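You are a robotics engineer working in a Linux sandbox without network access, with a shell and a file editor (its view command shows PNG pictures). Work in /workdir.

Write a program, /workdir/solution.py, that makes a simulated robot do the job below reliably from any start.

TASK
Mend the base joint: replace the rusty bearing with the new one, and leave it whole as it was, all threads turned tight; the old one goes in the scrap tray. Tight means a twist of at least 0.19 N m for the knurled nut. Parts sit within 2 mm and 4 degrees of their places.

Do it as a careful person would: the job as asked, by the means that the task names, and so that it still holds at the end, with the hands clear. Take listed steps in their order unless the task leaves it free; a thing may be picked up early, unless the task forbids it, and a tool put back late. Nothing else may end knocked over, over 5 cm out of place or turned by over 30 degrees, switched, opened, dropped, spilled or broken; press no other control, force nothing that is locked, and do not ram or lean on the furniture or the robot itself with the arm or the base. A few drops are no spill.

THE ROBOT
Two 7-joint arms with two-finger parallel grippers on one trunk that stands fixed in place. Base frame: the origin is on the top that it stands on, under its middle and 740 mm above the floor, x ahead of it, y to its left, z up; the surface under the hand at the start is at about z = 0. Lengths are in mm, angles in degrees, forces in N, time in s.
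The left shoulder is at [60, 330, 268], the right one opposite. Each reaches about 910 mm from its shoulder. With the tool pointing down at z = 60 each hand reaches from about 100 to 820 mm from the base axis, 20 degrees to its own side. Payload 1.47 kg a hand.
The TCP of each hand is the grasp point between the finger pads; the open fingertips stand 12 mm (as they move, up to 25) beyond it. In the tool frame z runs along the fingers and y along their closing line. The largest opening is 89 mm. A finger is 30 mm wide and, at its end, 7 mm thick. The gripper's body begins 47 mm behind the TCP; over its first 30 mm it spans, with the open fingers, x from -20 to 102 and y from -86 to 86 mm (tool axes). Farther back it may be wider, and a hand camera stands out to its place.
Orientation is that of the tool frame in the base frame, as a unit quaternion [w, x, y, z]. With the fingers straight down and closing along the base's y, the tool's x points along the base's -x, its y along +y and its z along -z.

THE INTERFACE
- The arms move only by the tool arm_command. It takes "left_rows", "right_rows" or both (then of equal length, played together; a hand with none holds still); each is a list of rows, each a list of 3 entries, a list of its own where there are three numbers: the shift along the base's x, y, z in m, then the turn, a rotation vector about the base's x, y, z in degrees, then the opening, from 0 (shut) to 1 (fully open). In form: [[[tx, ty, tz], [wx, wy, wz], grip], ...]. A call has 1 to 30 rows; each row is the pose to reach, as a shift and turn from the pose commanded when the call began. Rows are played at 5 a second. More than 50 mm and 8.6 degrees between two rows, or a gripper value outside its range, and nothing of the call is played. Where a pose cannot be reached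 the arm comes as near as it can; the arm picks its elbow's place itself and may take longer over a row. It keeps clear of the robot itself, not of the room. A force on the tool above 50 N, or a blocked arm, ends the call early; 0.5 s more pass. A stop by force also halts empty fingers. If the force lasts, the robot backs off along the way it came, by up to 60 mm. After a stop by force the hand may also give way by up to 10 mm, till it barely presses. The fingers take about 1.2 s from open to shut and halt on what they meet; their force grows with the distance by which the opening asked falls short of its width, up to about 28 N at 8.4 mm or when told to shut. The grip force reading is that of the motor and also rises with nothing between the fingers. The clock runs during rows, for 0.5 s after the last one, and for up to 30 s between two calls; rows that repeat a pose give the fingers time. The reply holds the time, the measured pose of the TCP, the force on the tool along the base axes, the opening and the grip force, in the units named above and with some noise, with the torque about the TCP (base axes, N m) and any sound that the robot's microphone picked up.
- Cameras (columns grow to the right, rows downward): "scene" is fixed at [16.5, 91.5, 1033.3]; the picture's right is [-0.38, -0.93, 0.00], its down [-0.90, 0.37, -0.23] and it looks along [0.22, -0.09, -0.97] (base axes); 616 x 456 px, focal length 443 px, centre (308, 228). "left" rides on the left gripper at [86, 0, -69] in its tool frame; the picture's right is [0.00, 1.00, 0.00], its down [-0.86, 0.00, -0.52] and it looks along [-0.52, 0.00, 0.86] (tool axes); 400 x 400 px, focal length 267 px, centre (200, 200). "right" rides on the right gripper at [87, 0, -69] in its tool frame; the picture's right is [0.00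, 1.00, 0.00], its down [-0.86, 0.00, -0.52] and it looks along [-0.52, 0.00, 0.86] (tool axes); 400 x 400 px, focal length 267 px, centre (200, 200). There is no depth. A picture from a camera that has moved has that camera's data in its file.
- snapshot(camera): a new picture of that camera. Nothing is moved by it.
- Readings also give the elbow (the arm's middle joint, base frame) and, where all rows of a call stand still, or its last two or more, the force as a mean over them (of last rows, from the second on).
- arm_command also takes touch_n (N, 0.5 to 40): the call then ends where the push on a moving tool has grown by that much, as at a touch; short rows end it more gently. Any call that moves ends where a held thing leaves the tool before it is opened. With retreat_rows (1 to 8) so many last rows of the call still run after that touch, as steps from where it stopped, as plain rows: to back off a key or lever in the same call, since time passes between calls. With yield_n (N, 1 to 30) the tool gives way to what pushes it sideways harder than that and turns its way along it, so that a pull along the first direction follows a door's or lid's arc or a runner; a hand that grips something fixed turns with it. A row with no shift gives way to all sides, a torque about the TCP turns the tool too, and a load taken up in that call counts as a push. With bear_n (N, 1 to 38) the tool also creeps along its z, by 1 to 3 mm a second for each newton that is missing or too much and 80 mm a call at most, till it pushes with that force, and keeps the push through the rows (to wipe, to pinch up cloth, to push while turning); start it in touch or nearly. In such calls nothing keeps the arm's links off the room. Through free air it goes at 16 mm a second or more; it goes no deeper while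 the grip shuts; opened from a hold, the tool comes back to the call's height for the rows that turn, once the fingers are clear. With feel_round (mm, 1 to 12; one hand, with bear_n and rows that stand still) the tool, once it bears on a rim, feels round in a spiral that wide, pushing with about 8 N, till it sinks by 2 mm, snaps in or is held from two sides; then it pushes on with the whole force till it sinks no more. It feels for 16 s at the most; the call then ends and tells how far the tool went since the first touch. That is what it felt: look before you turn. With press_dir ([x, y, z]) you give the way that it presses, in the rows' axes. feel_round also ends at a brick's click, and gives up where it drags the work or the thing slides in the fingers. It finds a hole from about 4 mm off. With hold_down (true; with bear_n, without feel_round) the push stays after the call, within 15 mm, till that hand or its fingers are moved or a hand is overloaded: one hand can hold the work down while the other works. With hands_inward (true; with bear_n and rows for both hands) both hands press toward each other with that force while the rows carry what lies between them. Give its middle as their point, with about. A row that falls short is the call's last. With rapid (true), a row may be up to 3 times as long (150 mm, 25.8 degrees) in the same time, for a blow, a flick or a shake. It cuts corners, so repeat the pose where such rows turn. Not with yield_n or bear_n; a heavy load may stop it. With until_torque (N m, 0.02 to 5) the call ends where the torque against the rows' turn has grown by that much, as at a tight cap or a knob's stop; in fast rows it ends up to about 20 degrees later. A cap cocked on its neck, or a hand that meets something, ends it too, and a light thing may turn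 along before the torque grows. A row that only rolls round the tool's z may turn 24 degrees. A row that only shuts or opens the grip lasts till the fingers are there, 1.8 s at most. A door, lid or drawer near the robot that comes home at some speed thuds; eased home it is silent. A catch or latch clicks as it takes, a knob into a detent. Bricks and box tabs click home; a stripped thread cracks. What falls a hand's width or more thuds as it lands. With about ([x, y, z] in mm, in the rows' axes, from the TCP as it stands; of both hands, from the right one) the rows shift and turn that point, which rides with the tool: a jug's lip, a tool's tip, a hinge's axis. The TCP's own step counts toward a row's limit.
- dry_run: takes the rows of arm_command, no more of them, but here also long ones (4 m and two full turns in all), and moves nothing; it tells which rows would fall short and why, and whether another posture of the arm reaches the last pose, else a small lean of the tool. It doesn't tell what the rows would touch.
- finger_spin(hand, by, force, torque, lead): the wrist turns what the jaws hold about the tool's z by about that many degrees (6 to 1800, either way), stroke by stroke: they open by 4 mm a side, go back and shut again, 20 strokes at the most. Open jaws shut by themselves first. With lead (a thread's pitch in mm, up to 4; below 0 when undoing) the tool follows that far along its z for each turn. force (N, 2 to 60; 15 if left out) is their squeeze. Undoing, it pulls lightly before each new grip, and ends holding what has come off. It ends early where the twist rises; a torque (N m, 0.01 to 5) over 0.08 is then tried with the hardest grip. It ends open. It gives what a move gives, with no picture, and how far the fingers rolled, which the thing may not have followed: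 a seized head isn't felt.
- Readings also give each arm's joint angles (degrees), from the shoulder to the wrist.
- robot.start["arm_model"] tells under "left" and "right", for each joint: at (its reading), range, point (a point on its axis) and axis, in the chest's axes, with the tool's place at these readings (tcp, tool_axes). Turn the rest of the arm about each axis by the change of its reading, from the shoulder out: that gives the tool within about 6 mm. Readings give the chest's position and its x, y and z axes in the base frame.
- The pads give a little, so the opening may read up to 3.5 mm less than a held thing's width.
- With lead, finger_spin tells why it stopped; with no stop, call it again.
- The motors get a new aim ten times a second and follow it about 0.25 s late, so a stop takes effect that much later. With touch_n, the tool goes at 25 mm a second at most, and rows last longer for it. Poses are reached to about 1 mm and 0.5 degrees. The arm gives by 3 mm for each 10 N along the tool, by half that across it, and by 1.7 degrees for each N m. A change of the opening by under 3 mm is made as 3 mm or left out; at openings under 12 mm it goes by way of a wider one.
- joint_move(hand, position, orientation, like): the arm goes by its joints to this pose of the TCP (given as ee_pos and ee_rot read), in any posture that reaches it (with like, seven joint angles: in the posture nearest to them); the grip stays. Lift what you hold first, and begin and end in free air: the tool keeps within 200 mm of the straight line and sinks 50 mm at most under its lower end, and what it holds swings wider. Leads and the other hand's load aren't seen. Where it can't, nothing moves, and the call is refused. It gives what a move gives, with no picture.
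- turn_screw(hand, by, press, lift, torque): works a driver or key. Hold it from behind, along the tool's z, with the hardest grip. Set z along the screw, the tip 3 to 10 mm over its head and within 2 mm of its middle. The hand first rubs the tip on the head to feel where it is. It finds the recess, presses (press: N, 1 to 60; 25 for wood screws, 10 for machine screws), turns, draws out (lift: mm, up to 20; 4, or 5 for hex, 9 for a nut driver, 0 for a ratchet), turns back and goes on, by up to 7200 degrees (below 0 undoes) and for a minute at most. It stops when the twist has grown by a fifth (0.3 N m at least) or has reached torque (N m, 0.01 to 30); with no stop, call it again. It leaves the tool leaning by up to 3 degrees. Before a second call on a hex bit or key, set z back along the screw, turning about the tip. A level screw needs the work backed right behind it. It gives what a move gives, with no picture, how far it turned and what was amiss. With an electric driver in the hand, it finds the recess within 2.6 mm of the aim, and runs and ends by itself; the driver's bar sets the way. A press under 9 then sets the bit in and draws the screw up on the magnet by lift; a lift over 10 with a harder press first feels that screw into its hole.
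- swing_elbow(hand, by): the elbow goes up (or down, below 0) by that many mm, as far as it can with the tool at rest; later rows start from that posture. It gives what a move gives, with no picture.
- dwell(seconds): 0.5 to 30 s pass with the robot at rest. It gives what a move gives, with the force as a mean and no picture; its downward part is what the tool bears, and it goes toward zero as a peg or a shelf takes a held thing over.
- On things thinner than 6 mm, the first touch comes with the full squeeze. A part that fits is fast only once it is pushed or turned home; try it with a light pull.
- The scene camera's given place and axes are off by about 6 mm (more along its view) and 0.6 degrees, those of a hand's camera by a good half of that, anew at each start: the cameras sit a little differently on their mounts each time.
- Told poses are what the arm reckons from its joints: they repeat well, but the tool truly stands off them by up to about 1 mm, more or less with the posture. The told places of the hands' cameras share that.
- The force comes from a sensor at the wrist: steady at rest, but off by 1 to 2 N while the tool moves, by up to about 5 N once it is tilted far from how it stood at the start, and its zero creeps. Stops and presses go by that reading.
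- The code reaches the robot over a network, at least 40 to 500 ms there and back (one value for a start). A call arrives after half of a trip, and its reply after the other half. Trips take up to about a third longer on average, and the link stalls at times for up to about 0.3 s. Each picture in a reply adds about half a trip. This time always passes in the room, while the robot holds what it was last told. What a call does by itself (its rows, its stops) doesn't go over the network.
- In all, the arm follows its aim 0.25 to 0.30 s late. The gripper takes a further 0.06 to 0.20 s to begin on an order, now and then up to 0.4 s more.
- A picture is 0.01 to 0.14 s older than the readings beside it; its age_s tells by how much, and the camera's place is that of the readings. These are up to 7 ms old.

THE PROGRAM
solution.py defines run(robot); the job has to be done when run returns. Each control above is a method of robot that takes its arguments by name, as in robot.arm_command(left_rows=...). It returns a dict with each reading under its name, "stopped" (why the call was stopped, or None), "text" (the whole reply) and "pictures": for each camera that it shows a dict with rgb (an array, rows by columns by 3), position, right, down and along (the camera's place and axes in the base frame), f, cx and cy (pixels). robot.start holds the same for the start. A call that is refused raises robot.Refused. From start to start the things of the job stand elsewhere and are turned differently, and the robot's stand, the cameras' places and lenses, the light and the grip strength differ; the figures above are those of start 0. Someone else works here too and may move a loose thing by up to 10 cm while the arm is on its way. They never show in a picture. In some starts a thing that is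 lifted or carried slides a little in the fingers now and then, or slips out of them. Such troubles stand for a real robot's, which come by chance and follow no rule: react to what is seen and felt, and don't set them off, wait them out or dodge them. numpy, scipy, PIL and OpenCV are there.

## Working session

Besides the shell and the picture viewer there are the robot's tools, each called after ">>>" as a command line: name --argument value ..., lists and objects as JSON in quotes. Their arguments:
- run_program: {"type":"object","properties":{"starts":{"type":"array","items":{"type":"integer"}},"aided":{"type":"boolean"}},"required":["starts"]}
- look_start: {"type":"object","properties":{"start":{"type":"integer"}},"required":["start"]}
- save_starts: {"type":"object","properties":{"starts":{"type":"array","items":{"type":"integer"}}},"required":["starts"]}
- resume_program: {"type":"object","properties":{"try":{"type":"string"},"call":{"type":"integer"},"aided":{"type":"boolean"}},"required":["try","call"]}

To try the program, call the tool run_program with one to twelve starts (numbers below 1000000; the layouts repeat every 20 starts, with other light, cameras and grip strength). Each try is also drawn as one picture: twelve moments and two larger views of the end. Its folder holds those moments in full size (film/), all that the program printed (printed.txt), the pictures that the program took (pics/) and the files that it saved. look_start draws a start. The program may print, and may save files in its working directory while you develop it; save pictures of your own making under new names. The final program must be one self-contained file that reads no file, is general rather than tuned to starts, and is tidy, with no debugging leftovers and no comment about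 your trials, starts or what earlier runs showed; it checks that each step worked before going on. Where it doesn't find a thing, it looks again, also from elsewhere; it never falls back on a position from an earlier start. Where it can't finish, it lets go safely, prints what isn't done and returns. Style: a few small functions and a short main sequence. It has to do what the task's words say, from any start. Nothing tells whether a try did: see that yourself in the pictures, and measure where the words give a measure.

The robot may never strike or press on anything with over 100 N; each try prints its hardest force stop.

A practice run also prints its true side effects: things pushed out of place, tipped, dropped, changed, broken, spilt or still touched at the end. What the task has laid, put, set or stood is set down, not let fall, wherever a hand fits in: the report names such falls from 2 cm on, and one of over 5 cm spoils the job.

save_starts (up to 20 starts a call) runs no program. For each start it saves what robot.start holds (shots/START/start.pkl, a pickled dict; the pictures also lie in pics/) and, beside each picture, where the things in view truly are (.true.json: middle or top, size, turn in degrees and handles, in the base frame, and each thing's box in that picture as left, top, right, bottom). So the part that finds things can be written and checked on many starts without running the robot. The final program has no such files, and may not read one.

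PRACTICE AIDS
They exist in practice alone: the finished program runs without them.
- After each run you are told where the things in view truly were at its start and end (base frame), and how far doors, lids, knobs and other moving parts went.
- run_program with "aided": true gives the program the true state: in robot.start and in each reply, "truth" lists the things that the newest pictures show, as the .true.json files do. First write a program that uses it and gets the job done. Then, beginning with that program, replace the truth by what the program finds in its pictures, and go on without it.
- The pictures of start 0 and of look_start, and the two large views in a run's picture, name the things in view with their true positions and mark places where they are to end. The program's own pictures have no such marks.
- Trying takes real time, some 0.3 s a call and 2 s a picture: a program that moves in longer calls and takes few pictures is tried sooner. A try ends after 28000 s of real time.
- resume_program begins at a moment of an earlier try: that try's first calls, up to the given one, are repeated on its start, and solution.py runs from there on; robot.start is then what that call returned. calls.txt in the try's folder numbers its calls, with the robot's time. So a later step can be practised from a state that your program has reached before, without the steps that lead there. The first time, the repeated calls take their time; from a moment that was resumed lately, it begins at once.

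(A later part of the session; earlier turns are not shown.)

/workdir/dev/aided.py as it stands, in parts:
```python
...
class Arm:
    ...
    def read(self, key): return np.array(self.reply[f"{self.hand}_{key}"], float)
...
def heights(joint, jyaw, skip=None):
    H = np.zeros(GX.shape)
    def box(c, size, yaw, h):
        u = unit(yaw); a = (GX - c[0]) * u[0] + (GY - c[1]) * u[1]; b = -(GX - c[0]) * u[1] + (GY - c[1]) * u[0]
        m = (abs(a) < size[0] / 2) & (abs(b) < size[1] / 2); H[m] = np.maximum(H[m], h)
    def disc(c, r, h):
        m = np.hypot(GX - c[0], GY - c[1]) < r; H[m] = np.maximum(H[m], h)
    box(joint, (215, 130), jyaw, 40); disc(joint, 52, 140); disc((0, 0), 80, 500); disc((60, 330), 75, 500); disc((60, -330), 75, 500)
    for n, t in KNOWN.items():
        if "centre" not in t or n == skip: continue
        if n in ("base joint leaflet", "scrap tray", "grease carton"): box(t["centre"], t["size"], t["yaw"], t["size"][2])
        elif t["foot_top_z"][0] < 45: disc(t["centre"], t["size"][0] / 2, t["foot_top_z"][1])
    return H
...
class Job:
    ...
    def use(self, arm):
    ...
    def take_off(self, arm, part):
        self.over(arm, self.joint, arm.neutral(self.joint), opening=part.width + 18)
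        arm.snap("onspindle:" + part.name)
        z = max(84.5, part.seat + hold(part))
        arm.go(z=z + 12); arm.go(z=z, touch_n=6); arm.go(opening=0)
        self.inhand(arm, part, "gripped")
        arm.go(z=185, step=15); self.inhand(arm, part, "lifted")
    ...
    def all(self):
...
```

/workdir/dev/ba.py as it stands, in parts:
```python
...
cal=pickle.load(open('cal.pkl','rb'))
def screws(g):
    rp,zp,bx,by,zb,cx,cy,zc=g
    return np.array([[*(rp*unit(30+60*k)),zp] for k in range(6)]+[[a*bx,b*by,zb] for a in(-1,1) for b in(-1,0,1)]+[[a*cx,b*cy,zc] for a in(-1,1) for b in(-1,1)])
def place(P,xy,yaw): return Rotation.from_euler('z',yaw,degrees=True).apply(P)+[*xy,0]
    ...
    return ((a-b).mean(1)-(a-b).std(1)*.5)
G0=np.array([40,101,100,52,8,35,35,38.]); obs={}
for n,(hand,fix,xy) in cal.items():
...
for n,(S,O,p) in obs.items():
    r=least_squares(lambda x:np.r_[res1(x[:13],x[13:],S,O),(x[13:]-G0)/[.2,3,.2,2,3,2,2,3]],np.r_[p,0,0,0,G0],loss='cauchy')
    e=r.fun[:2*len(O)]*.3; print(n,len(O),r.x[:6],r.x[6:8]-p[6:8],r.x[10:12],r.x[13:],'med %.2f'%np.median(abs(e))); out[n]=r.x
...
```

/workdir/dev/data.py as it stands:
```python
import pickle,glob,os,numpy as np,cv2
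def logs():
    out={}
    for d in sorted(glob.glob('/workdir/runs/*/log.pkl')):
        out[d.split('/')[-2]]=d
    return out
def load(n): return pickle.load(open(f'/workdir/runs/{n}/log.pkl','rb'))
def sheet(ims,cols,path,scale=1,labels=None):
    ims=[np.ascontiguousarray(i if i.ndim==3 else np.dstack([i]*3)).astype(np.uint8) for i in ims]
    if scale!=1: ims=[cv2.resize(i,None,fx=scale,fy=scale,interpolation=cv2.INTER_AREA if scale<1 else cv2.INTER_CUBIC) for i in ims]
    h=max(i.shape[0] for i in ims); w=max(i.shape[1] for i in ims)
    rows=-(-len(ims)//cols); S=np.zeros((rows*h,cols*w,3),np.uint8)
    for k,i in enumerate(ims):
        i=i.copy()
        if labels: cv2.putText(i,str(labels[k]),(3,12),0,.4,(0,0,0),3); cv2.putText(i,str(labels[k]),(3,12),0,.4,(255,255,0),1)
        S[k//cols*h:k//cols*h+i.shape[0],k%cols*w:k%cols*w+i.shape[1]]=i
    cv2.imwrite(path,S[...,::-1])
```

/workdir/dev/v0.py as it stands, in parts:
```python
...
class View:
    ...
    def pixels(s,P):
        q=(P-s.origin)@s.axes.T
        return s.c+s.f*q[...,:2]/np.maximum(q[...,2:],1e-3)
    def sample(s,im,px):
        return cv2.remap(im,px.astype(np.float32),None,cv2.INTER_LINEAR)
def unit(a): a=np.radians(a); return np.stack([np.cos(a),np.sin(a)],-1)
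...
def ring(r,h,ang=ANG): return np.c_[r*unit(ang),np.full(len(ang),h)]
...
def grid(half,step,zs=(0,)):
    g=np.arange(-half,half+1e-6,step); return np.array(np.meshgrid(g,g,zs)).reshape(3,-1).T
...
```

```bash
cd /workdir && for r in 015_start0 015_start8 016_start8 016_start13 016_start14; do echo "== $r"; grep -v dry runs/$r/out.txt | grep -E "LOST|LANDED|MISSED|MOVED|TILTED|FAILED|left the tool|thud|lifted|carried" | awk '{print substr($0,1,150)}' | python -c "
import sys,re
for l in sys.stdin:
    m=re.search(r'rel \[(.*?)\] foot (\S+) \((\S+)\) tilt (\S+)',l)
    if m:
        r=[float(x) for x in m[1].split()]
        if abs(float(m[2])-float(m[3]))<1.6 and abs(r[0])<2 and abs(r[1])<2 and float(m[4])<2: continue
    print(l.rstrip())
"; done
```

```text
== 015_start0
  lifted rusty bearing: t 256.9 rel [ -0.2   0.1 -24.7] foot -31.7 (-24.6) tilt 0 yaw -90.0 open 46.9 F [-0.6  0.  -1.4]
  carried rusty bearing: t 260.8 rel [  0.6   0.3 -26.1] foot -33.1 (-24.6) tilt 0 yaw -179.0 open 46.9 F [-0.6 -0.1 -1.6]
  lifted new bearing: t 328.4 rel [-10.2  -0.6 -17.3] foot -24.3 (-24.6) tilt 0 yaw 60.0 open 45.9 F [ 0.1 -0.2 -1.1]
  carried new bearing: t 331.3 rel [ -4.5 -10.  -17.5] foot -24.5 (-24.6) tilt 0 yaw 115.0 open 45.9 F [-0.1  0.  -1.3]
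MISSED brass spacer [180.7 -85.3  25.9] 0.0 {'name': 'brass spacer', 'centre': [128.0, -8.0, 5.0], 'size': [29.0, 29.0, 10.0], 'yaw': -99.0, 'tilt': 0
  ! 544.3 stopped in row 4 (left hand): the held thing left the tool; the commanded pose is now the measured one
  ! 552.1 stopped in row 1 (left hand): the held thing left the tool; the commanded pose is now the measured one
== 015_start8
  lifted rusty bearing: t 221.8 rel [ -0.6   0.1 -25.2] foot -32.2 (-24.6) tilt 0 yaw -135.0 open 46.5 F [ 0.  -0.3 -1.3]
  ! 223.8 heard: thud
  ! 223.8 stopped in row 7 (left hand): the held thing left the tool; the commanded pose is now the measured one
LOST rusty bearing
TILTED {'name': 'rusty bearing', 'centre': [179.0, -54.0, 11.0], 'size': [47.0, 47.0, 14.0], 'yaw': 59.0, 'tilt': 180, 'foot_top_z': [4.0, 18.0]}
FAILED tilted
== 016_start8
  lifted rusty bearing: t 219.4 rel [ -0.3  -0.3 -25.6] foot -32.6 (-24.6) tilt 0 yaw -135.0 open 46.5 F [-0.4 -0.6 -1.1]
  carried rusty bearing: t 221.6 rel [ -0.4   0.3 -26.1] foot -33.1 (-24.6) tilt 0 yaw -139.0 open 46.5 F [-0.1  0.1 -1.1]
== 016_start13
  lifted rusty bearing: t 254.1 rel [  0.2  -0.2 -26.4] foot -33.4 (-24.6) tilt 0 yaw -135.0 open 46.7 F [ 0.2  0.  -0.8]
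  carried rusty bearing: t 257.2 rel [  0.8   0.1 -25.3] foot -33.3 (-24.6) tilt 0 yaw -132.0 open 46.7 F [ 0.2 -0.1 -0.9]
  ! 388.0 stopped in row 4 (left hand): the held thing left the tool; the commanded pose is now the measured one
MISSED knurled nut [468.4 310.6 184.1] 0.0 {'name': 'knurled nut', 'centre': [475.0, 440.0, 6.0], 'size': [36.0, 36.0, 12.0], 'yaw': 104.0, 'tilt': 18
  lifted knurled nut: t 404.6 rel [  1.8  -0.4 -20.1] foot -26.1 (-25.8) tilt 180 yaw 105.0 open 35.6 F [ 0.2  0.3 -0.6]
  carried knurled nut: t 407.8 rel [  1.8   0.  -20. ] foot -26.0 (-25.8) tilt 180 yaw 104.0 open 35.6 F [ 0.1  0.  -0.7]
  lifted dust cap: t 611.1 rel [  2.5  -1.3 -18.7] foot -26.7 (-26.5) tilt 0 yaw -145.0 open 18.9 F [ 0.4 -0.1 -0.2]
  carried dust cap: t 614.2 rel [  2.8  -1.3 -18.7] foot -26.7 (-26.5) tilt 0 yaw -134.0 open 18.9 F [0.2 0.  0. ]
== 016_start14
  ! 163.8 stopped in row 5 (left hand): the held thing left the tool; the commanded pose is now the measured one
  lifted turntable plate: t 163.8 rel [ -0.7   0.3 -82.2] foot -90.2 (-29.1) tilt 0 yaw -90.0 open 29.2 F [ 0.  -0.3  0. ]
LOST turntable plate
  LANDED {'name': 'turntable plate', 'centre': [360.0, 30.0, 103.0], 'size': [100.0, 100.0, 15.0], 'yaw': -90.0, 'tilt': 0, 'foot_top_z': [95.0, 110.0
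  carried turntable plate: t 180.8 rel [ -2.3   3.6 -22.3] foot -29.3 (-29.1) tilt 0 yaw -94.0 open 48.3 F [ 0.1  0.  -1.6]
  lifted toothed pulley: t 197.6 rel [ -2.7   3.1 -22.5] foot -34.5 (-34.4) tilt 0 yaw -90.0 open 46.4 F [ 0.  -0.1 -1.3]
  carried toothed pulley: t 200.7 rel [ -2.9   3.6 -22.8] foot -34.8 (-34.4) tilt 0 yaw -93.0 open 46.4 F [-0.2  0.1 -1. ]
  lifted brass spacer: t 218.2 rel [ -3.1   2.9 -23.7] foot -28.7 (-26.2) tilt 0 yaw -90.0 open 28.1 F [-0.2 -0.2 -0.6]
  carried brass spacer: t 221.6 rel [  2.3   3.7 -23.4] foot -28.4 (-26.2) tilt 0 yaw -170.0 open 28.1 F [-0.1 -0.1 -0.4]
  lifted rusty bearing: t 277.5 rel [ -0.5   0.5 -25.4] foot -32.4 (-24.6) tilt 0 yaw -90.0 open 46.7 F [-0.2 -0.3 -1.7]
  carried rusty bearing: t 281.5 rel [ -0.2   1.2 -25.5] foot -32.5 (-24.6) tilt 0 yaw 163.0 open 46.7 F [ 0.  -0.5 -1.5]
  lifted toothed pulley: t 361.4 rel [ -3.5   3.1 -22.2] foot -34.2 (-34.4) tilt 0 yaw -93.0 open 46.4 F [-0.1  0.2 -1.2]
  carried toothed pulley: t 363.6 rel [ -3.4   3.3 -22.6] foot -34.6 (-34.4) tilt 0 yaw -90.0 open 46.4 F [-0.1 -0.3 -1.1]
  lifted turntable plate: t 382.2 rel [ -2.6   2.8 -21.5] foot -29.5 (-29.1) tilt 0 yaw -94.0 open 48.3 F [-0.2 -0.1 -2.5]
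  carried turntable plate: t 384.4 rel [ -3.6   3.1 -21.9] foot -29.9 (-29.1) tilt 0 yaw -90.0 open 48.3 F [-0.1 -0.2 -2.1]
  lifted knurled nut: t 402.0 rel [ -1.9   3.5 -19. ] foot -25.0 (-25.8) tilt 0 yaw -134.0 open 34.8 F [-0.1 -0.2 -0.5]
  ! 403.9 heard: thud
  ! 403.9 stopped in row 4 (left hand): the held thing left the tool; the commanded pose is now the measured one
LOST knurled nut
  LANDED {'name': 'knurled nut', 'centre': [154.0, 74.0, 18.0], 'size': [36.0, 36.0, 12.0], 'yaw': 130.0, 'tilt': 90, 'foot_top_z': [-4.0, 40.0]}
TILTED {'name': 'knurled nut', 'centre': [153.0, 75.0, 18.0], 'size': [36.0, 36.0, 12.0], 'yaw': 130.0, 'tilt': 90, 'foot_top_z': [-5.0, 41.0]}
FAILED tilted
```

```bash
cd /workdir/dev && sed -i 's/G0=np.array(\[40,101,100,52,8,35,35,38.\])/G0=np.array([40,101,100,52,8,36,36,32.])/; s#(x\[13:\]-G0)/\[.2,3,.2,2,3,2,2,3\]#(x[13:]-G0)/[.02,.1,.02,.02,2,.02,.02,2]#' ba.py && python ba.py | cut -c1-170 && cat > col.py <<'E'
from data import *; from v0 import *
import matplotlib; matplotlib.use('Agg'); import matplotlib.pyplot as plt
ba=pickle.load(open('ba.pkl','rb')); cal=pickle.load(open('cal.pkl','rb'))
def table(rgb):
    p=rgb[:300:4,::4].reshape(-1,3).astype(float); s=p.sum(1)+1
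    ok=(s>250)&(p[:,0]>p[:,2]*.95)&(p[:,2]>p[:,0]*.6)&(p[:,1]>p[:,2])
    return np.median(p[ok],0)
faces={'dust cap':(4,15),'knurled nut':(11,12.5),'brass spacer':(12.3,10),'new bearing':(17,14),'toothed pulley':(33,10),'turntable plate':(33,6),'rusty bearing':(17,14),'scrap tray':(35,4)}
D={}; T=[]
for n in ba:
    L=load(n)
    for e in L:
        if e['hand']!=cal[n][0] or not e['tag'].split(':')[0] in('look80','look185','put'): continue
        v=View(e['pic'],ba[n][:6]); t0=table(v.rgb); T.append(t0)
        for t in e['truth']:
            if t['name'] in faces and t['foot_top_z'][0]<6 and t['tilt']<5:
                r,h=faces[t['name']]; px=v.pixels(ring(r,h+t['foot_top_z'][0])+[*t['centre'][:2],0])
                if (px<3).any() or (px[:,0]>396).any() or (px[:,1]>225).any(): continue
                D.setdefault(t['name'],[]).append(np.median(v.sample(v.rgb,px[None])[0],0)/t0)
        J=ba[n]
        for nm,P in (('base',np.array([[x,y,8] for x in(-85,-70,70,85) for y in(-15,0,15)])),):
            px=v.pixels(Rotation.from_euler('z',J[9],degrees=True).apply(P)+[*J[6:8],0]); ok=(px>3).all(1)&(px[:,0]<396)&(px[:,1]<225)
            if ok.sum()>5: D.setdefault(nm,[]).append(np.median(v.sample(v.rgb,px[None,ok])[0],0)/t0)
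        p=v.rgb[:220:40,::40].reshape(-1,3)/t0; D.setdefault('any',[]).extend(p[::3])
f,a=plt.subplots(1,2,figsize=(20,10))
for k,x in sorted(D.items()):
    x=np.array(x); s=x.sum(1)+.05; 
    a[0].plot((x[:,0]-x[:,1])/s,(x[:,1]-x[:,2])/s,'.',label=k,ms=2 if k=='any' else 5); a[1].plot((x[:,0]-x[:,2])/s,s/3,'.',ms=2 if k=='any' else 5)
a[0].legend(); a[0].grid(); a[1].grid(); a[0].set_xlabel('r-g'); a[0].set_ylabel('g-b'); a[1].set_xlabel('r-b');plt.tight_layout(); plt.savefig('/tmp/a.png',dpi=80)
T=np.array(T); print(T.min(0),T.max(0),np.percentile(T[:,2]/T[:,0],[0,5,50,95,100]),np.percentile(T[:,1]/T[:,0],[0,5,50,95,100]))
E
python col.py
```

```text
014_start0 88 [-1.56  3.06 -8.84 -0.13  0.15  0.03] [-0.15  0.23] [-0.03 -0.01] [ 40.   101.   100.    52.     8.05  36.    36.    32.19] med 0.10
014_start1 76 [-0.33  3.99  1.12  0.04 -0.01 -0.03] [-0.27  0.1 ] [ 0.02 -0.05] [ 40.   101.   100.    52.     7.11  36.    36.    32.14] med 0.24
015_start0 86 [-1.64  3.09 -8.93 -0.14  0.16 -0.01] [-0.39 -0.06] [-0.05 -0.05] [ 40.   101.   100.    52.     8.13  36.    36.    31.87] med 0.15
015_start2 86 [ 0.04 -4.39 -2.48 -0.23  0.11  0.06] [-0.07  0.03] [ 0.09 -0.1 ] [ 40.   101.   100.    52.     7.86  36.    36.    31.84] med 0.15
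015_start3 86 [ 1.16 -2.68 -2.02 -0.06  0.03  0.03] [0.03 0.09] [-0.05  0.06] [ 40.   101.   100.    52.     8.13  36.    36.    31.84] med 0.15
015_start4 83 [ 0.62  0.9  -0.98 -0.04  0.08  0.1 ] [-0.01 -0.06] [0.01 0.03] [ 40.   101.   100.    52.     6.88  36.    36.    31.76] med 0.13
015_start6 78 [-2.04 -1.58 -4.08  0.18 -0.42 -0.19] [-0.2  -0.21] [-0.04 -0.17] [ 40.   101.   100.    52.     8.22  36.    36.    32.3 ] med 0.17
015_start8 79 [ 1.1  -0.07  1.54  0.07  0.13  0.17] [-0.31  0.05] [-0.04 -0.14] [ 40.   101.   100.    52.     6.79  36.    36.    31.99] med 0.19
016_start10 75 [-2.46 -3.82 -2.13 -0.3   0.17  0.1 ] [ 0.05 -0.07] [-0.03 -0.04] [ 40.   101.   100.    52.     7.79  36.    36.    31.84] med 0.14
016_start11 78 [-1.03 -2.46  2.24 -0.29 -0.08 -0.09] [-0.04 -0.17] [-0.13  0.22] [ 40.   101.   100.    52.     6.48  36.    36.    32.35] med 0.20
016_start12 86 [-2.5  -5.49  6.44 -0.02  0.46 -0.03] [-0.08 -0.04] [-0.03  0.08] [ 40.   101.   100.    52.     5.99  36.    36.    31.67] med 0.29
016_start13 85 [ 0.18  1.39 -1.77  0.17 -0.15  0.01] [-0.2  -0.03] [0.14 0.07] [ 40.   101.   100.    52.     7.95  36.    36.    31.94] med 0.16
016_start14 83 [ 1.5  -1.8  -1.08  0.1  -0.01  0.01] [-0.07 -0.28] [-0.08 -0.06] [ 40.   101.   100.    52.     7.73  36.    36.    32.  ] med 0.19
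016_start15 87 [-0.29 -2.74 -2.95  0.02 -0.    0.  ] [-0.11 -0.1 ] [-0.05  0.14] [ 40.   101.   100.    52.     8.22  36.    36.    32.09] med 0.12
016_start16 78 [-0.54  0.86 -1.28 -0.05 -0.15 -0.12] [ 0.07 -0.13] [0.09 0.03] [ 40.   101.   100.    52.     6.78  36.    36.    31.69] med 0.13
016_start17 79 [ 0.41 -1.54  3.64 -0.13 -0.15 -0.07] [-0.31  0.08] [-0.04  0.13] [ 40.   101.   100.    52.     1.1   36.    36.    32.59] med 0.19
016_start18 86 [ 0.3  -1.2   2.23 -0.05 -0.15 -0.05] [-0.3  -0.06] [0.02 0.45] [ 40.   101.   100.    52.     6.01  36.    36.    32.4 ] med 0.42
016_start5 91 [ 3.7   0.69 -7.67 -0.3  -0.18 -0.01] [-0.14  0.12] [-0.11  0.22] [ 40.   101.   100.    52.     8.26  36.    36.    31.85] med 0.17
016_start7 85 [ 1.89 -1.17 -2.66  0.19  0.49  0.19] [ 0.06 -0.1 ] [-0.05 -0.13] [ 40.   101.   100.    52.     8.02  36.    36.    31.76] med 0.17
016_start8 85 [ 0.88 -0.13  1.72  0.08  0.07  0.08] [-0.33  0.17] [ 0.04 -0.06] [ 40.   101.   100.    52.     7.48  36.    36.    31.8 ] med 0.25
[  0.11  -1.18  -1.53  -0.05   0.01   0.01 345.73  79.25 -90.17 -90.26  -0.03   0.01  -0.01  40.   101.   100.    52.     7.76  36.    36.    31.9 ]Traceback (most recent call last):
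  File "/workdir/dev/col.py", line 2, in <module>
    import matplotlib; matplotlib.use('Agg'); import matplotlib.pyplot as plt
    ^^^^^^^^^^^^^^^^^
ModuleNotFoundError: No module named 'matplotlib'
```

```bash
cd /workdir/dev && cat > ba2.py <<'E'
exec(open('ba.py').read().split('def res1')[0])
def res1(p,S,O,free):
    P=np.vstack([place(screws(G0)[:6],p[6:8],p[8]),place(screws(G0)[6:],p[6:8],p[9])])
    V=[View(s['pic'],p[:6]) for s in S]
    def px(v,X):
        q=(v.pixels(X)-v.c)/v.f; return v.c+p[12:14]+v.f*(1+p[10]/100)*q*(1+p[11]/100*(q@q))
    return np.r_[np.concatenate([px(V[k],P[j])-q for k,j,q in O])/.3,p[:6]/[5,5,5,.4,.4,.4],p[10:14]/free]
for n,(S,O,p) in obs.items():
    s=n
    for free in ([.01,.01,.01,.01],[5,.01,.01,.01],[5,10,.01,.01]):
        r=least_squares(res1,np.r_[p,0,0,0,0],args=(S,O,np.array(free)),loss='cauchy')
        e=r.fun[:2*len(O)]*.3; s+=' | med %.2f f %.1f k %.1f z %.1f'%(np.median(abs(e)),r.x[10],r.x[11],r.x[2])
    print(s,S[0]['pic']['f'])
E
python ba2.py
```

```text
014_start0 | med 0.10 f 0.0 k -0.0 z -8.9 | med 0.10 f 0.2 k -0.0 z -9.3 | med 0.10 f 0.2 k -0.2 z -9.3 266.6
014_start1 | med 0.25 f 0.0 k -0.0 z 1.1 | med 0.22 f 0.3 k -0.0 z 0.5 | med 0.22 f 0.8 k -1.1 z -0.2 266.6
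015_start0 | med 0.16 f 0.0 k -0.0 z -9.0 | med 0.16 f 0.2 k -0.0 z -9.3 | med 0.16 f 0.3 k -0.3 z -9.3 266.6
015_start2 | med 0.18 f -0.0 k -0.0 z -2.6 | med 0.18 f -0.3 k -0.0 z -2.0 | med 0.18 f -0.2 k -0.6 z -1.9 266.6
015_start3 | med 0.15 f -0.0 k 0.0 z -2.0 | med 0.15 f -0.2 k 0.0 z -1.5 | med 0.15 f -0.3 k 0.2 z -1.5 266.6
015_start4 | med 0.14 f 0.0 k 0.0 z -1.1 | med 0.14 f 0.2 k 0.0 z -1.5 | med 0.14 f -0.1 k 0.6 z -1.1 266.6
015_start6 | med 0.18 f -0.0 k -0.0 z -4.1 | med 0.18 f -0.2 k -0.0 z -3.8 | med 0.19 f 0.0 k -0.3 z -4.0 266.6
015_start8 | med 0.18 f -0.0 k -0.0 z 1.4 | med 0.19 f -0.7 k -0.0 z 2.9 | med 0.19 f -0.2 k -0.9 z 2.1 266.6
016_start10 | med 0.15 f -0.0 k 0.0 z -2.2 | med 0.15 f -0.2 k 0.0 z -1.8 | med 0.14 f -0.4 k 0.4 z -1.4 266.6
016_start11 | med 0.19 f -0.0 k -0.0 z 2.2 | med 0.19 f -0.1 k -0.0 z 2.4 | med 0.18 f 0.4 k -2.5 z 2.0 266.6
016_start12 | med 0.29 f -0.0 k -0.0 z 6.5 | med 0.29 f -0.4 k 0.0 z 7.2 | med 0.29 f 0.5 k -2.8 z 6.1 266.6
016_start13 | med 0.15 f 0.0 k 0.0 z -1.8 | med 0.15 f 0.4 k -0.0 z -2.6 | med 0.14 f 0.4 k -0.1 z -2.6 266.6
016_start14 | med 0.18 f -0.0 k -0.0 z -1.1 | med 0.18 f -0.3 k -0.0 z -0.6 | med 0.18 f 0.0 k -0.5 z -1.1 266.6
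016_start15 | med 0.13 f 0.0 k 0.0 z -2.9 | med 0.12 f 0.0 k 0.0 z -3.0 | med 0.13 f 0.0 k 0.1 z -2.9 266.6
016_start16 | med 0.12 f -0.0 k -0.0 z -1.4 | med 0.12 f -0.0 k -0.0 z -1.3 | med 0.18 f 1.3 k -4.5 z -2.9 266.6
016_start17 | med 0.20 f -0.0 k -0.0 z 3.4 | med 0.19 f -0.2 k -0.0 z 3.8 | med 0.20 f 0.4 k -1.0 z 2.9 266.6
016_start18 | med 0.24 f -0.0 k -0.0 z 2.1 | med 0.25 f -0.3 k -0.0 z 2.8 | med 0.27 f 0.4 k -3.3 z 1.9 266.6
016_start5 | med 0.18 f 0.0 k 0.0 z -7.4 | med 0.18 f 0.0 k 0.0 z -7.4 | med 0.18 f 0.1 k 0.6 z -7.9 266.6
016_start7 | med 0.16 f -0.0 k -0.0 z -2.7 | med 0.16 f -0.3 k -0.0 z -2.1 | med 0.16 f -0.0 k -0.5 z -2.4 266.6
016_start8 | med 0.24 f -0.0 k -0.0 z 1.7 | med 0.25 f -0.6 k 0.0 z 2.8 | med 0.25 f -0.6 k 0.1 z 2.8 266.6
```

```bash
cd /workdir/dev && python - <<'E'
s=open('col.py').read()
s=s.replace("import matplotlib; matplotlib.use('Agg'); import matplotlib.pyplot as plt\n","")
a=s.index("f,a=plt"); b=s.index("T=np.array(T)")
s=s[:a]+'''I=np.full((800,1600,3),255,np.uint8); cols=[(200,200,200),(0,0,120),(200,170,0),(255,0,0),(0,200,200),(0,80,255),(110,60,20),(255,0,200),(255,130,0),(0,0,0)]
for x in np.arange(-.4,.81,.1):
    cv2.line(I,(int(300+x*600),0),(int(300+x*600),800),(230,230,230)); cv2.line(I,(0,int(450-x*600)),(800,int(450-x*600)),(230,230,230)); cv2.putText(I,'%.1f'%x,(int(300+x*600),790),0,.4,(0,0,0)); cv2.putText(I,'%.1f'%x,(0,int(450-x*600)),0,.4,(0,0,0))
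for j,(k,x) in enumerate(sorted(D.items())):
    x=np.array(x); s=x.sum(1)+.05; u=(x[:,0]-x[:,1])/s; w=(x[:,1]-x[:,2])/s
    for a,b,c in zip(u,w,s/3):
        cv2.circle(I,(int(300+a*600),int(450-b*600)),2,cols[j],-1); cv2.circle(I,(int(1150+(a+b)*500),int(780-c*500)),2,cols[j],-1)
    cv2.putText(I,k,(50,20+j*20),0,.6,cols[j],2)
    print(k,len(x),'r-g',np.percentile(u,[3,25,50,75,97]),'g-b',np.percentile(w,[3,25,50,75,97]),'lum',np.percentile(s/3,[3,25,50,75,97]))
cv2.imwrite('/tmp/a.png',I[...,::-1])
'''+s[b:]
open('col.py','w').write(s)
E
python col.py
```

```text
any 6340 r-g [-0.06 -0.   -0.    0.    0.34] g-b [-0.2  -0.01 -0.    0.    0.02] lum [0.22 0.83 0.99 1.06 1.19]
base 73 r-g [-0.09 -0.08 -0.07 -0.06 -0.05] g-b [-0.26 -0.23 -0.21 -0.19 -0.16] lum [0.16 0.31 0.35 0.41 0.51]
brass spacer 60 r-g [0.02 0.07 0.09 0.1  0.11] g-b [0.13 0.17 0.18 0.19 0.21] lum [0.47 0.56 0.64 0.8  1.18]
dust cap 107 r-g [0.28 0.35 0.39 0.42 0.48] g-b [-0.03 -0.03 -0.03 -0.02 -0.02] lum [0.42 0.53 0.58 0.63 0.74]
knurled nut 89 r-g [-0.02 -0.02 -0.01 -0.01 -0.  ] g-b [-0.07 -0.05 -0.05 -0.04 -0.03] lum [0.64 0.77 1.14 1.41 1.53]
new bearing 21 r-g [-0.16 -0.15 -0.14 -0.13 -0.11] g-b [-0.36 -0.35 -0.33 -0.31 -0.29] lum [0.5  0.59 0.61 0.63 0.68]
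rusty bearing 24 r-g [0.06 0.07 0.08 0.08 0.09] g-b [-0.    0.    0.01  0.01  0.02] lum [0.24 0.28 0.3  0.34 0.39]
scrap tray 24 r-g [0.3  0.34 0.36 0.37 0.41] g-b [-0.03 -0.03 -0.02 -0.02 -0.02] lum [0.36 0.37 0.39 0.44 0.58]
toothed pulley 37 r-g [0.27 0.28 0.3  0.32 0.35] g-b [0.06 0.07 0.08 0.09 0.1 ] lum [0.58 0.64 0.67 0.71 0.74]
turntable plate 41 r-g [-0.02 -0.02 -0.01 -0.01 -0.01] g-b [-0.06 -0.06 -0.05 -0.05 -0.04] lum [0.22 0.28 0.3  0.33 0.39]
[146. 141. 122.] [242. 234. 214.] [0.78 0.8  0.86 0.95 1.  ] [0.93 0.94 0.97 1.03 1.05]
```

View /tmp/a.png

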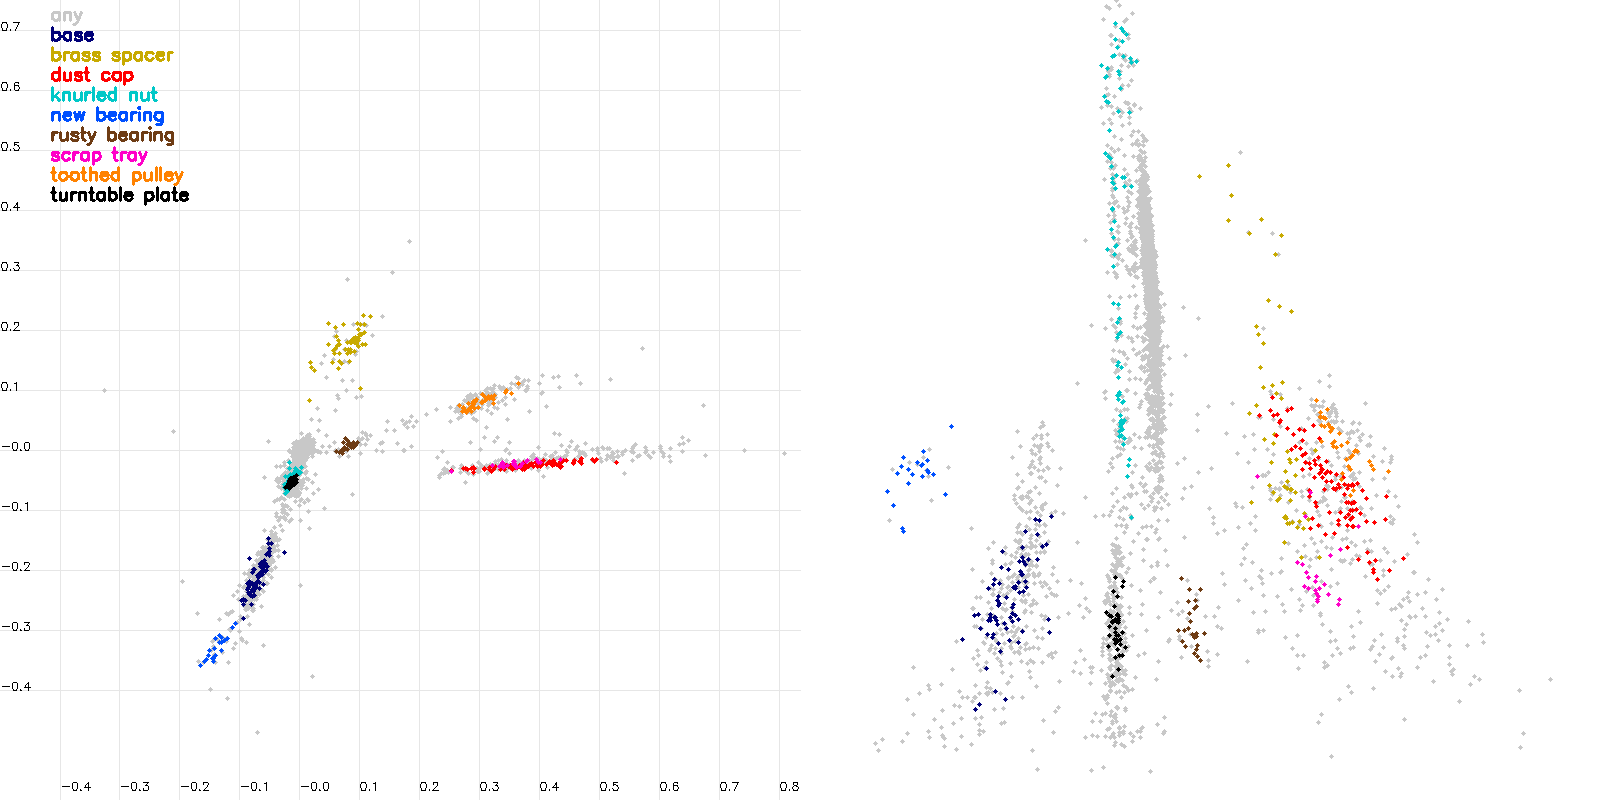

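```bash
cd /workdir/dev && cat > rh.py <<'E'
from data import *; from v0 import *
ba=pickle.load(open('ba.pkl','rb')); cal=pickle.load(open('cal.pkl','rb'))
seats={'dust cap':(124,12),'turntable plate':(95,54),'toothed pulley':(76,46),'brass spacer':(66,18),'rusty bearing':(52,26),'new bearing':(52,26),'knurled nut':(110.5,22)}
good=['014_start0','015_start0','015_start2','015_start3','015_start4','016_start10','016_start13','016_start15','016_start16','016_start7','016_start5','015_start6']
ims=[];lab=[]
for name,(seat,R) in seats.items():
    rs=np.arange(2,R,.25); hs=np.arange(-4,28,.25); M=np.zeros((len(hs),len(rs),3)); cnt=0
    for n in good:
        L=[e for e in load(n) if e['hand']==cal[n][0]]; J=ba[n][6:8]; todo=[]
        for i,e in enumerate(L):
            if e['tag']=='gripped:'+name and L[i-1]['tag']=='onspindle:'+name:
                l=L[i+1]; d=J-e['pos'][:2]; u=unit(e['yaw']); todo.append((l,np.r_[l['pos'][:2]+u*(d@u),seat+l['pos'][2]-e['pos'][2]]))
            if name=='knurled nut' and e['tag']=='onspindle:'+name: todo.append((e,np.r_[J,seat]))
            if name=='new bearing' and e['tag']=='onspindle:'+name: todo.append((e,np.r_[J,seat]))
        for e,c in todo:
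            v=View(e['pic'],ba[n][:6]); az=np.degrees(np.arctan2(*(v.origin-c)[1::-1])); cnt+=1
            for ch,A in enumerate((az+np.arange(-40,41,10),az+180+np.arange(-40,41,10),az+np.r_[60:121:15,240:301:15])):
                U=unit(A)
                for i,h in enumerate(hs):
                    a,b=(v.sample(v.rgb,v.pixels(np.dstack([(rs[:,None,None]+d)*U,np.full((len(rs),len(A)),h)])+c)) for d in(-.35,.35))
                    k=np.linalg.norm(a-b,axis=-1); M[i,:,ch]+=(k/(k+25)).mean(1)
    I=cv2.resize((M[::-1]/cnt*380).clip(0,255).astype(np.uint8),None,fx=4,fy=4,interpolation=cv2.INTER_CUBIC)
    for r in range(5,R,5): cv2.line(I,(int((r-2)*16+2),0),(int((r-2)*16+2),999),(90,90,90)); cv2.putText(I,str(r),(int((r-2)*16+2),505),0,.4,(255,255,255))
    for h in range(0,28,5): y=int((27.75-h)*16+2); cv2.line(I,(0,y),(999,y),(90,90,90)); cv2.putText(I,str(h),(0,y),0,.4,(255,255,255))
    cv2.putText(I,name,(20,15),0,.5,(255,255,0)); ims.append(I)
a=np.hstack([ims[1],ims[2]]); b=np.hstack([ims[k] for k in(0,3,4,5,6)])
sheet([a,b],1,'/tmp/a.png')
E
python rh.py
```

```text
(no output)
```

View /tmp/a.png

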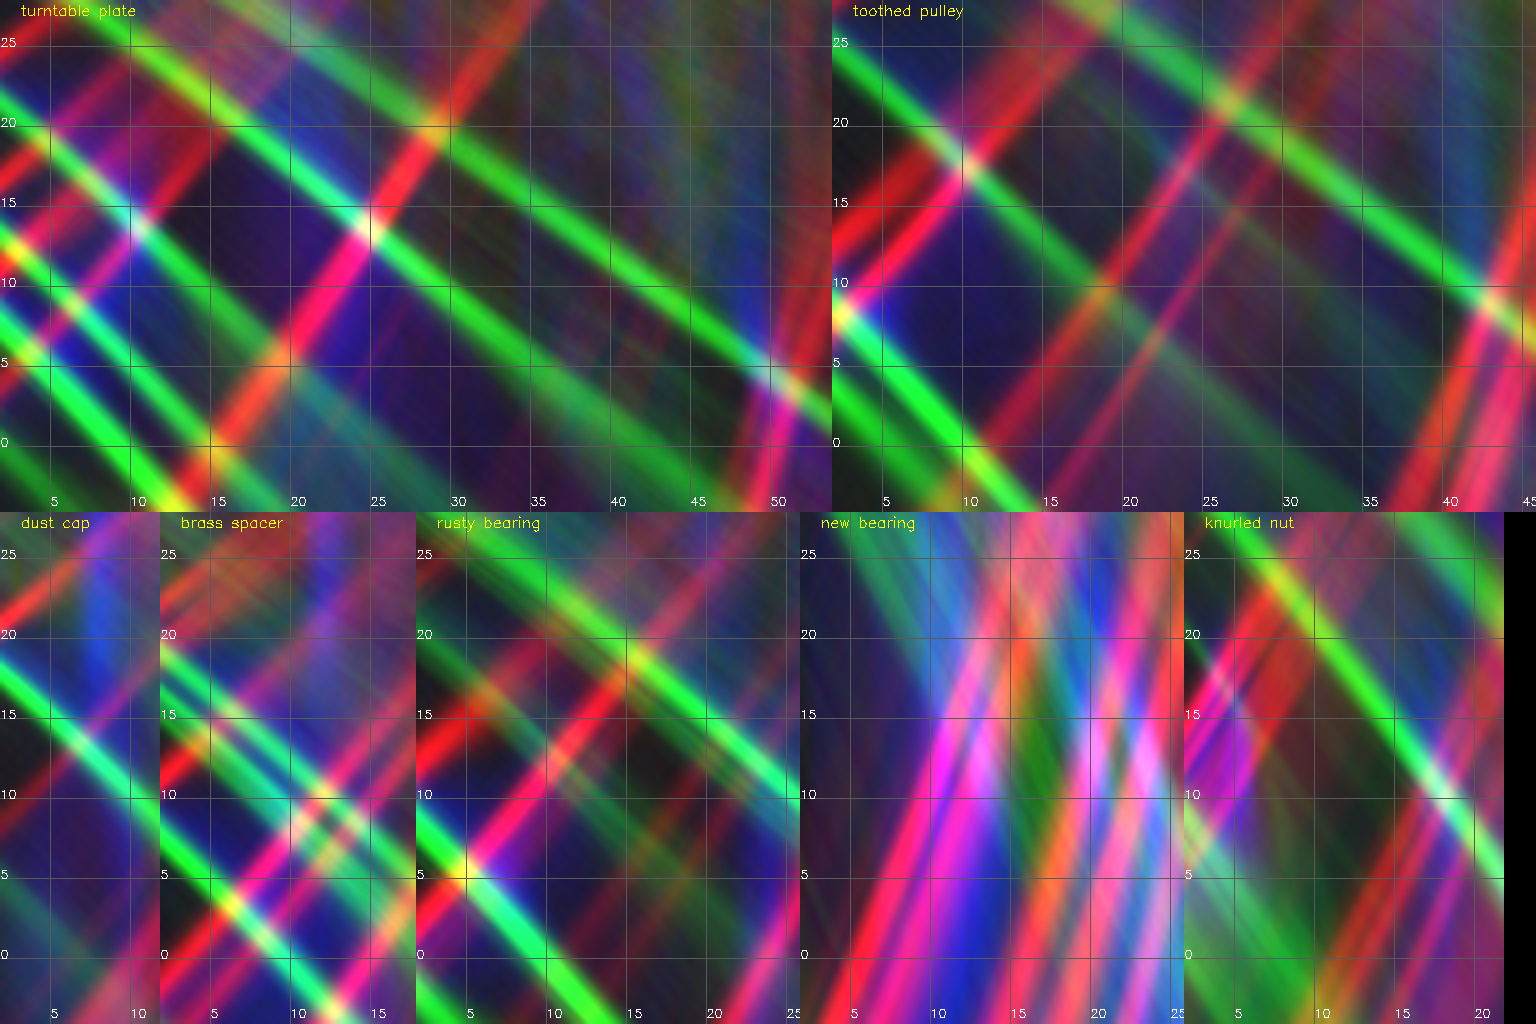

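```bash
cd /workdir/dev && python - <<'E'
from data import *; from v0 import *
import json
ims=[];lab=[]
for k in range(20):
    if k==9: continue
    s=pickle.load(open(f'../shots/{k}/start.pkl','rb'))
    f=glob.glob(f'../shots/{k}/**/*.true.json',recursive=True); T={}
    for x in f:
        j=json.load(open(x)); j=j if isinstance(j,list) else j.get('things',j)
        for t in j: T[t['name']]=t
    j=T['turntable plate']; J=np.array(j['centre'][:2]); b=unit(j['yaw']+90); b*=np.sign(b@J)
    print(k,J,j['yaw'],'L',s['left_ee_pos'],'R',s['right_ee_pos'],'behind',[round((np.array(s[h+'_ee_pos'][:2])-J)@b) for h in('left','right')],'new',T.get('new bearing',{}).get('centre'),'tray',T.get('scrap tray',{}).get('centre'),'leaf',round((T['base joint leaflet']['centre'][:2]-J)@b))
    p=s['pictures']; ims.append(np.hstack([cv2.resize(p['scene']['rgb'],(324,240),interpolation=cv2.INTER_AREA)]+[cv2.resize(p[h]['rgb'],(240,240),interpolation=cv2.INTER_AREA) for h in('left','right')])); lab.append(k)
sheet(ims,3,'/tmp/a.png',.8,lab)
E
```

```text
0 [310.  80.] -90.0 L [387.4, 253.1, 314.1] R [456.1, -77.3, 382.7] behind [77, 146] new [170.0, 210.0, 7.0] tray [407.0, -160.0, 11.0] leaf 281
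1 [347. 120.] -135.0 L [235.2, 690.1, 379.3] R [463.2, -3.8, 366.0] behind [-482, 170] new [589.0, 353.0, 7.0] tray None leaf 240
2 [347. 191.] -135.0 L [420.5, 438.1, 388.6] R [390.8, 29.2, 317.3] behind [-123, 145] new [552.0, 243.0, 7.0] tray [190.0, 51.0, 11.0] leaf 286
3 [360.  30.] -90.0 L [407.7, 218.6, 325.3] R [358.8, -156.8, 383.9] behind [48, -1] new [365.0, 213.0, 7.0] tray [388.0, -241.0, 11.0] leaf 246
4 [210.  80.] -90.0 L [387.1, 253.7, 381.1] R [384.0, -77.4, 369.8] behind [177, 174] new [164.0, 242.0, 7.0] tray [273.0, -209.0, 11.0] leaf 279
5 [360.  30.] -90.0 L [354.7, 166.3, 338.6] R [373.6, -119.2, 365.2] behind [-5, 14] new [191.0, 129.0, 7.0] tray [388.0, -162.0, 11.0] leaf 296
6 [260.  30.] -90.0 L [364.9, 142.3, 386.1] R [360.5, -154.3, 351.6] behind [105, 100] new [192.0, 204.0, 7.0] tray [322.0, -220.0, 11.0] leaf 291
7 [310. -20.] -90.0 L [372.4, 122.2, 357.2] R [342.0, -191.0, 401.1] behind [62, 32] new [283.0, 228.0, 7.0] tray [277.0, -267.0, 11.0] leaf 286
8 [347. 120.] -135.0 L [332.5, 207.2, 384.7] R [374.6, -114.2, 356.0] behind [-72, 185] new [408.0, 21.0, 7.0] tray [194.0, -28.0, 11.0] leaf 267
10 [160.  30.] -90.0 L [364.4, 144.2, 332.2] R [354.7, -165.4, 355.3] behind [204, 195] new None tray [277.0, -244.0, 11.0] leaf 299
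11 [260.  30.] -90.0 L [353.8, 167.0, 413.9] R [368.6, -131.8, 402.1] behind [94, 109] new [350.0, 187.0, 7.0] tray [220.0, -196.0, 11.0] leaf 277Traceback (most recent call last):
  File "<stdin>", line 12, in <module>
KeyError: 'base joint leaflet'
```

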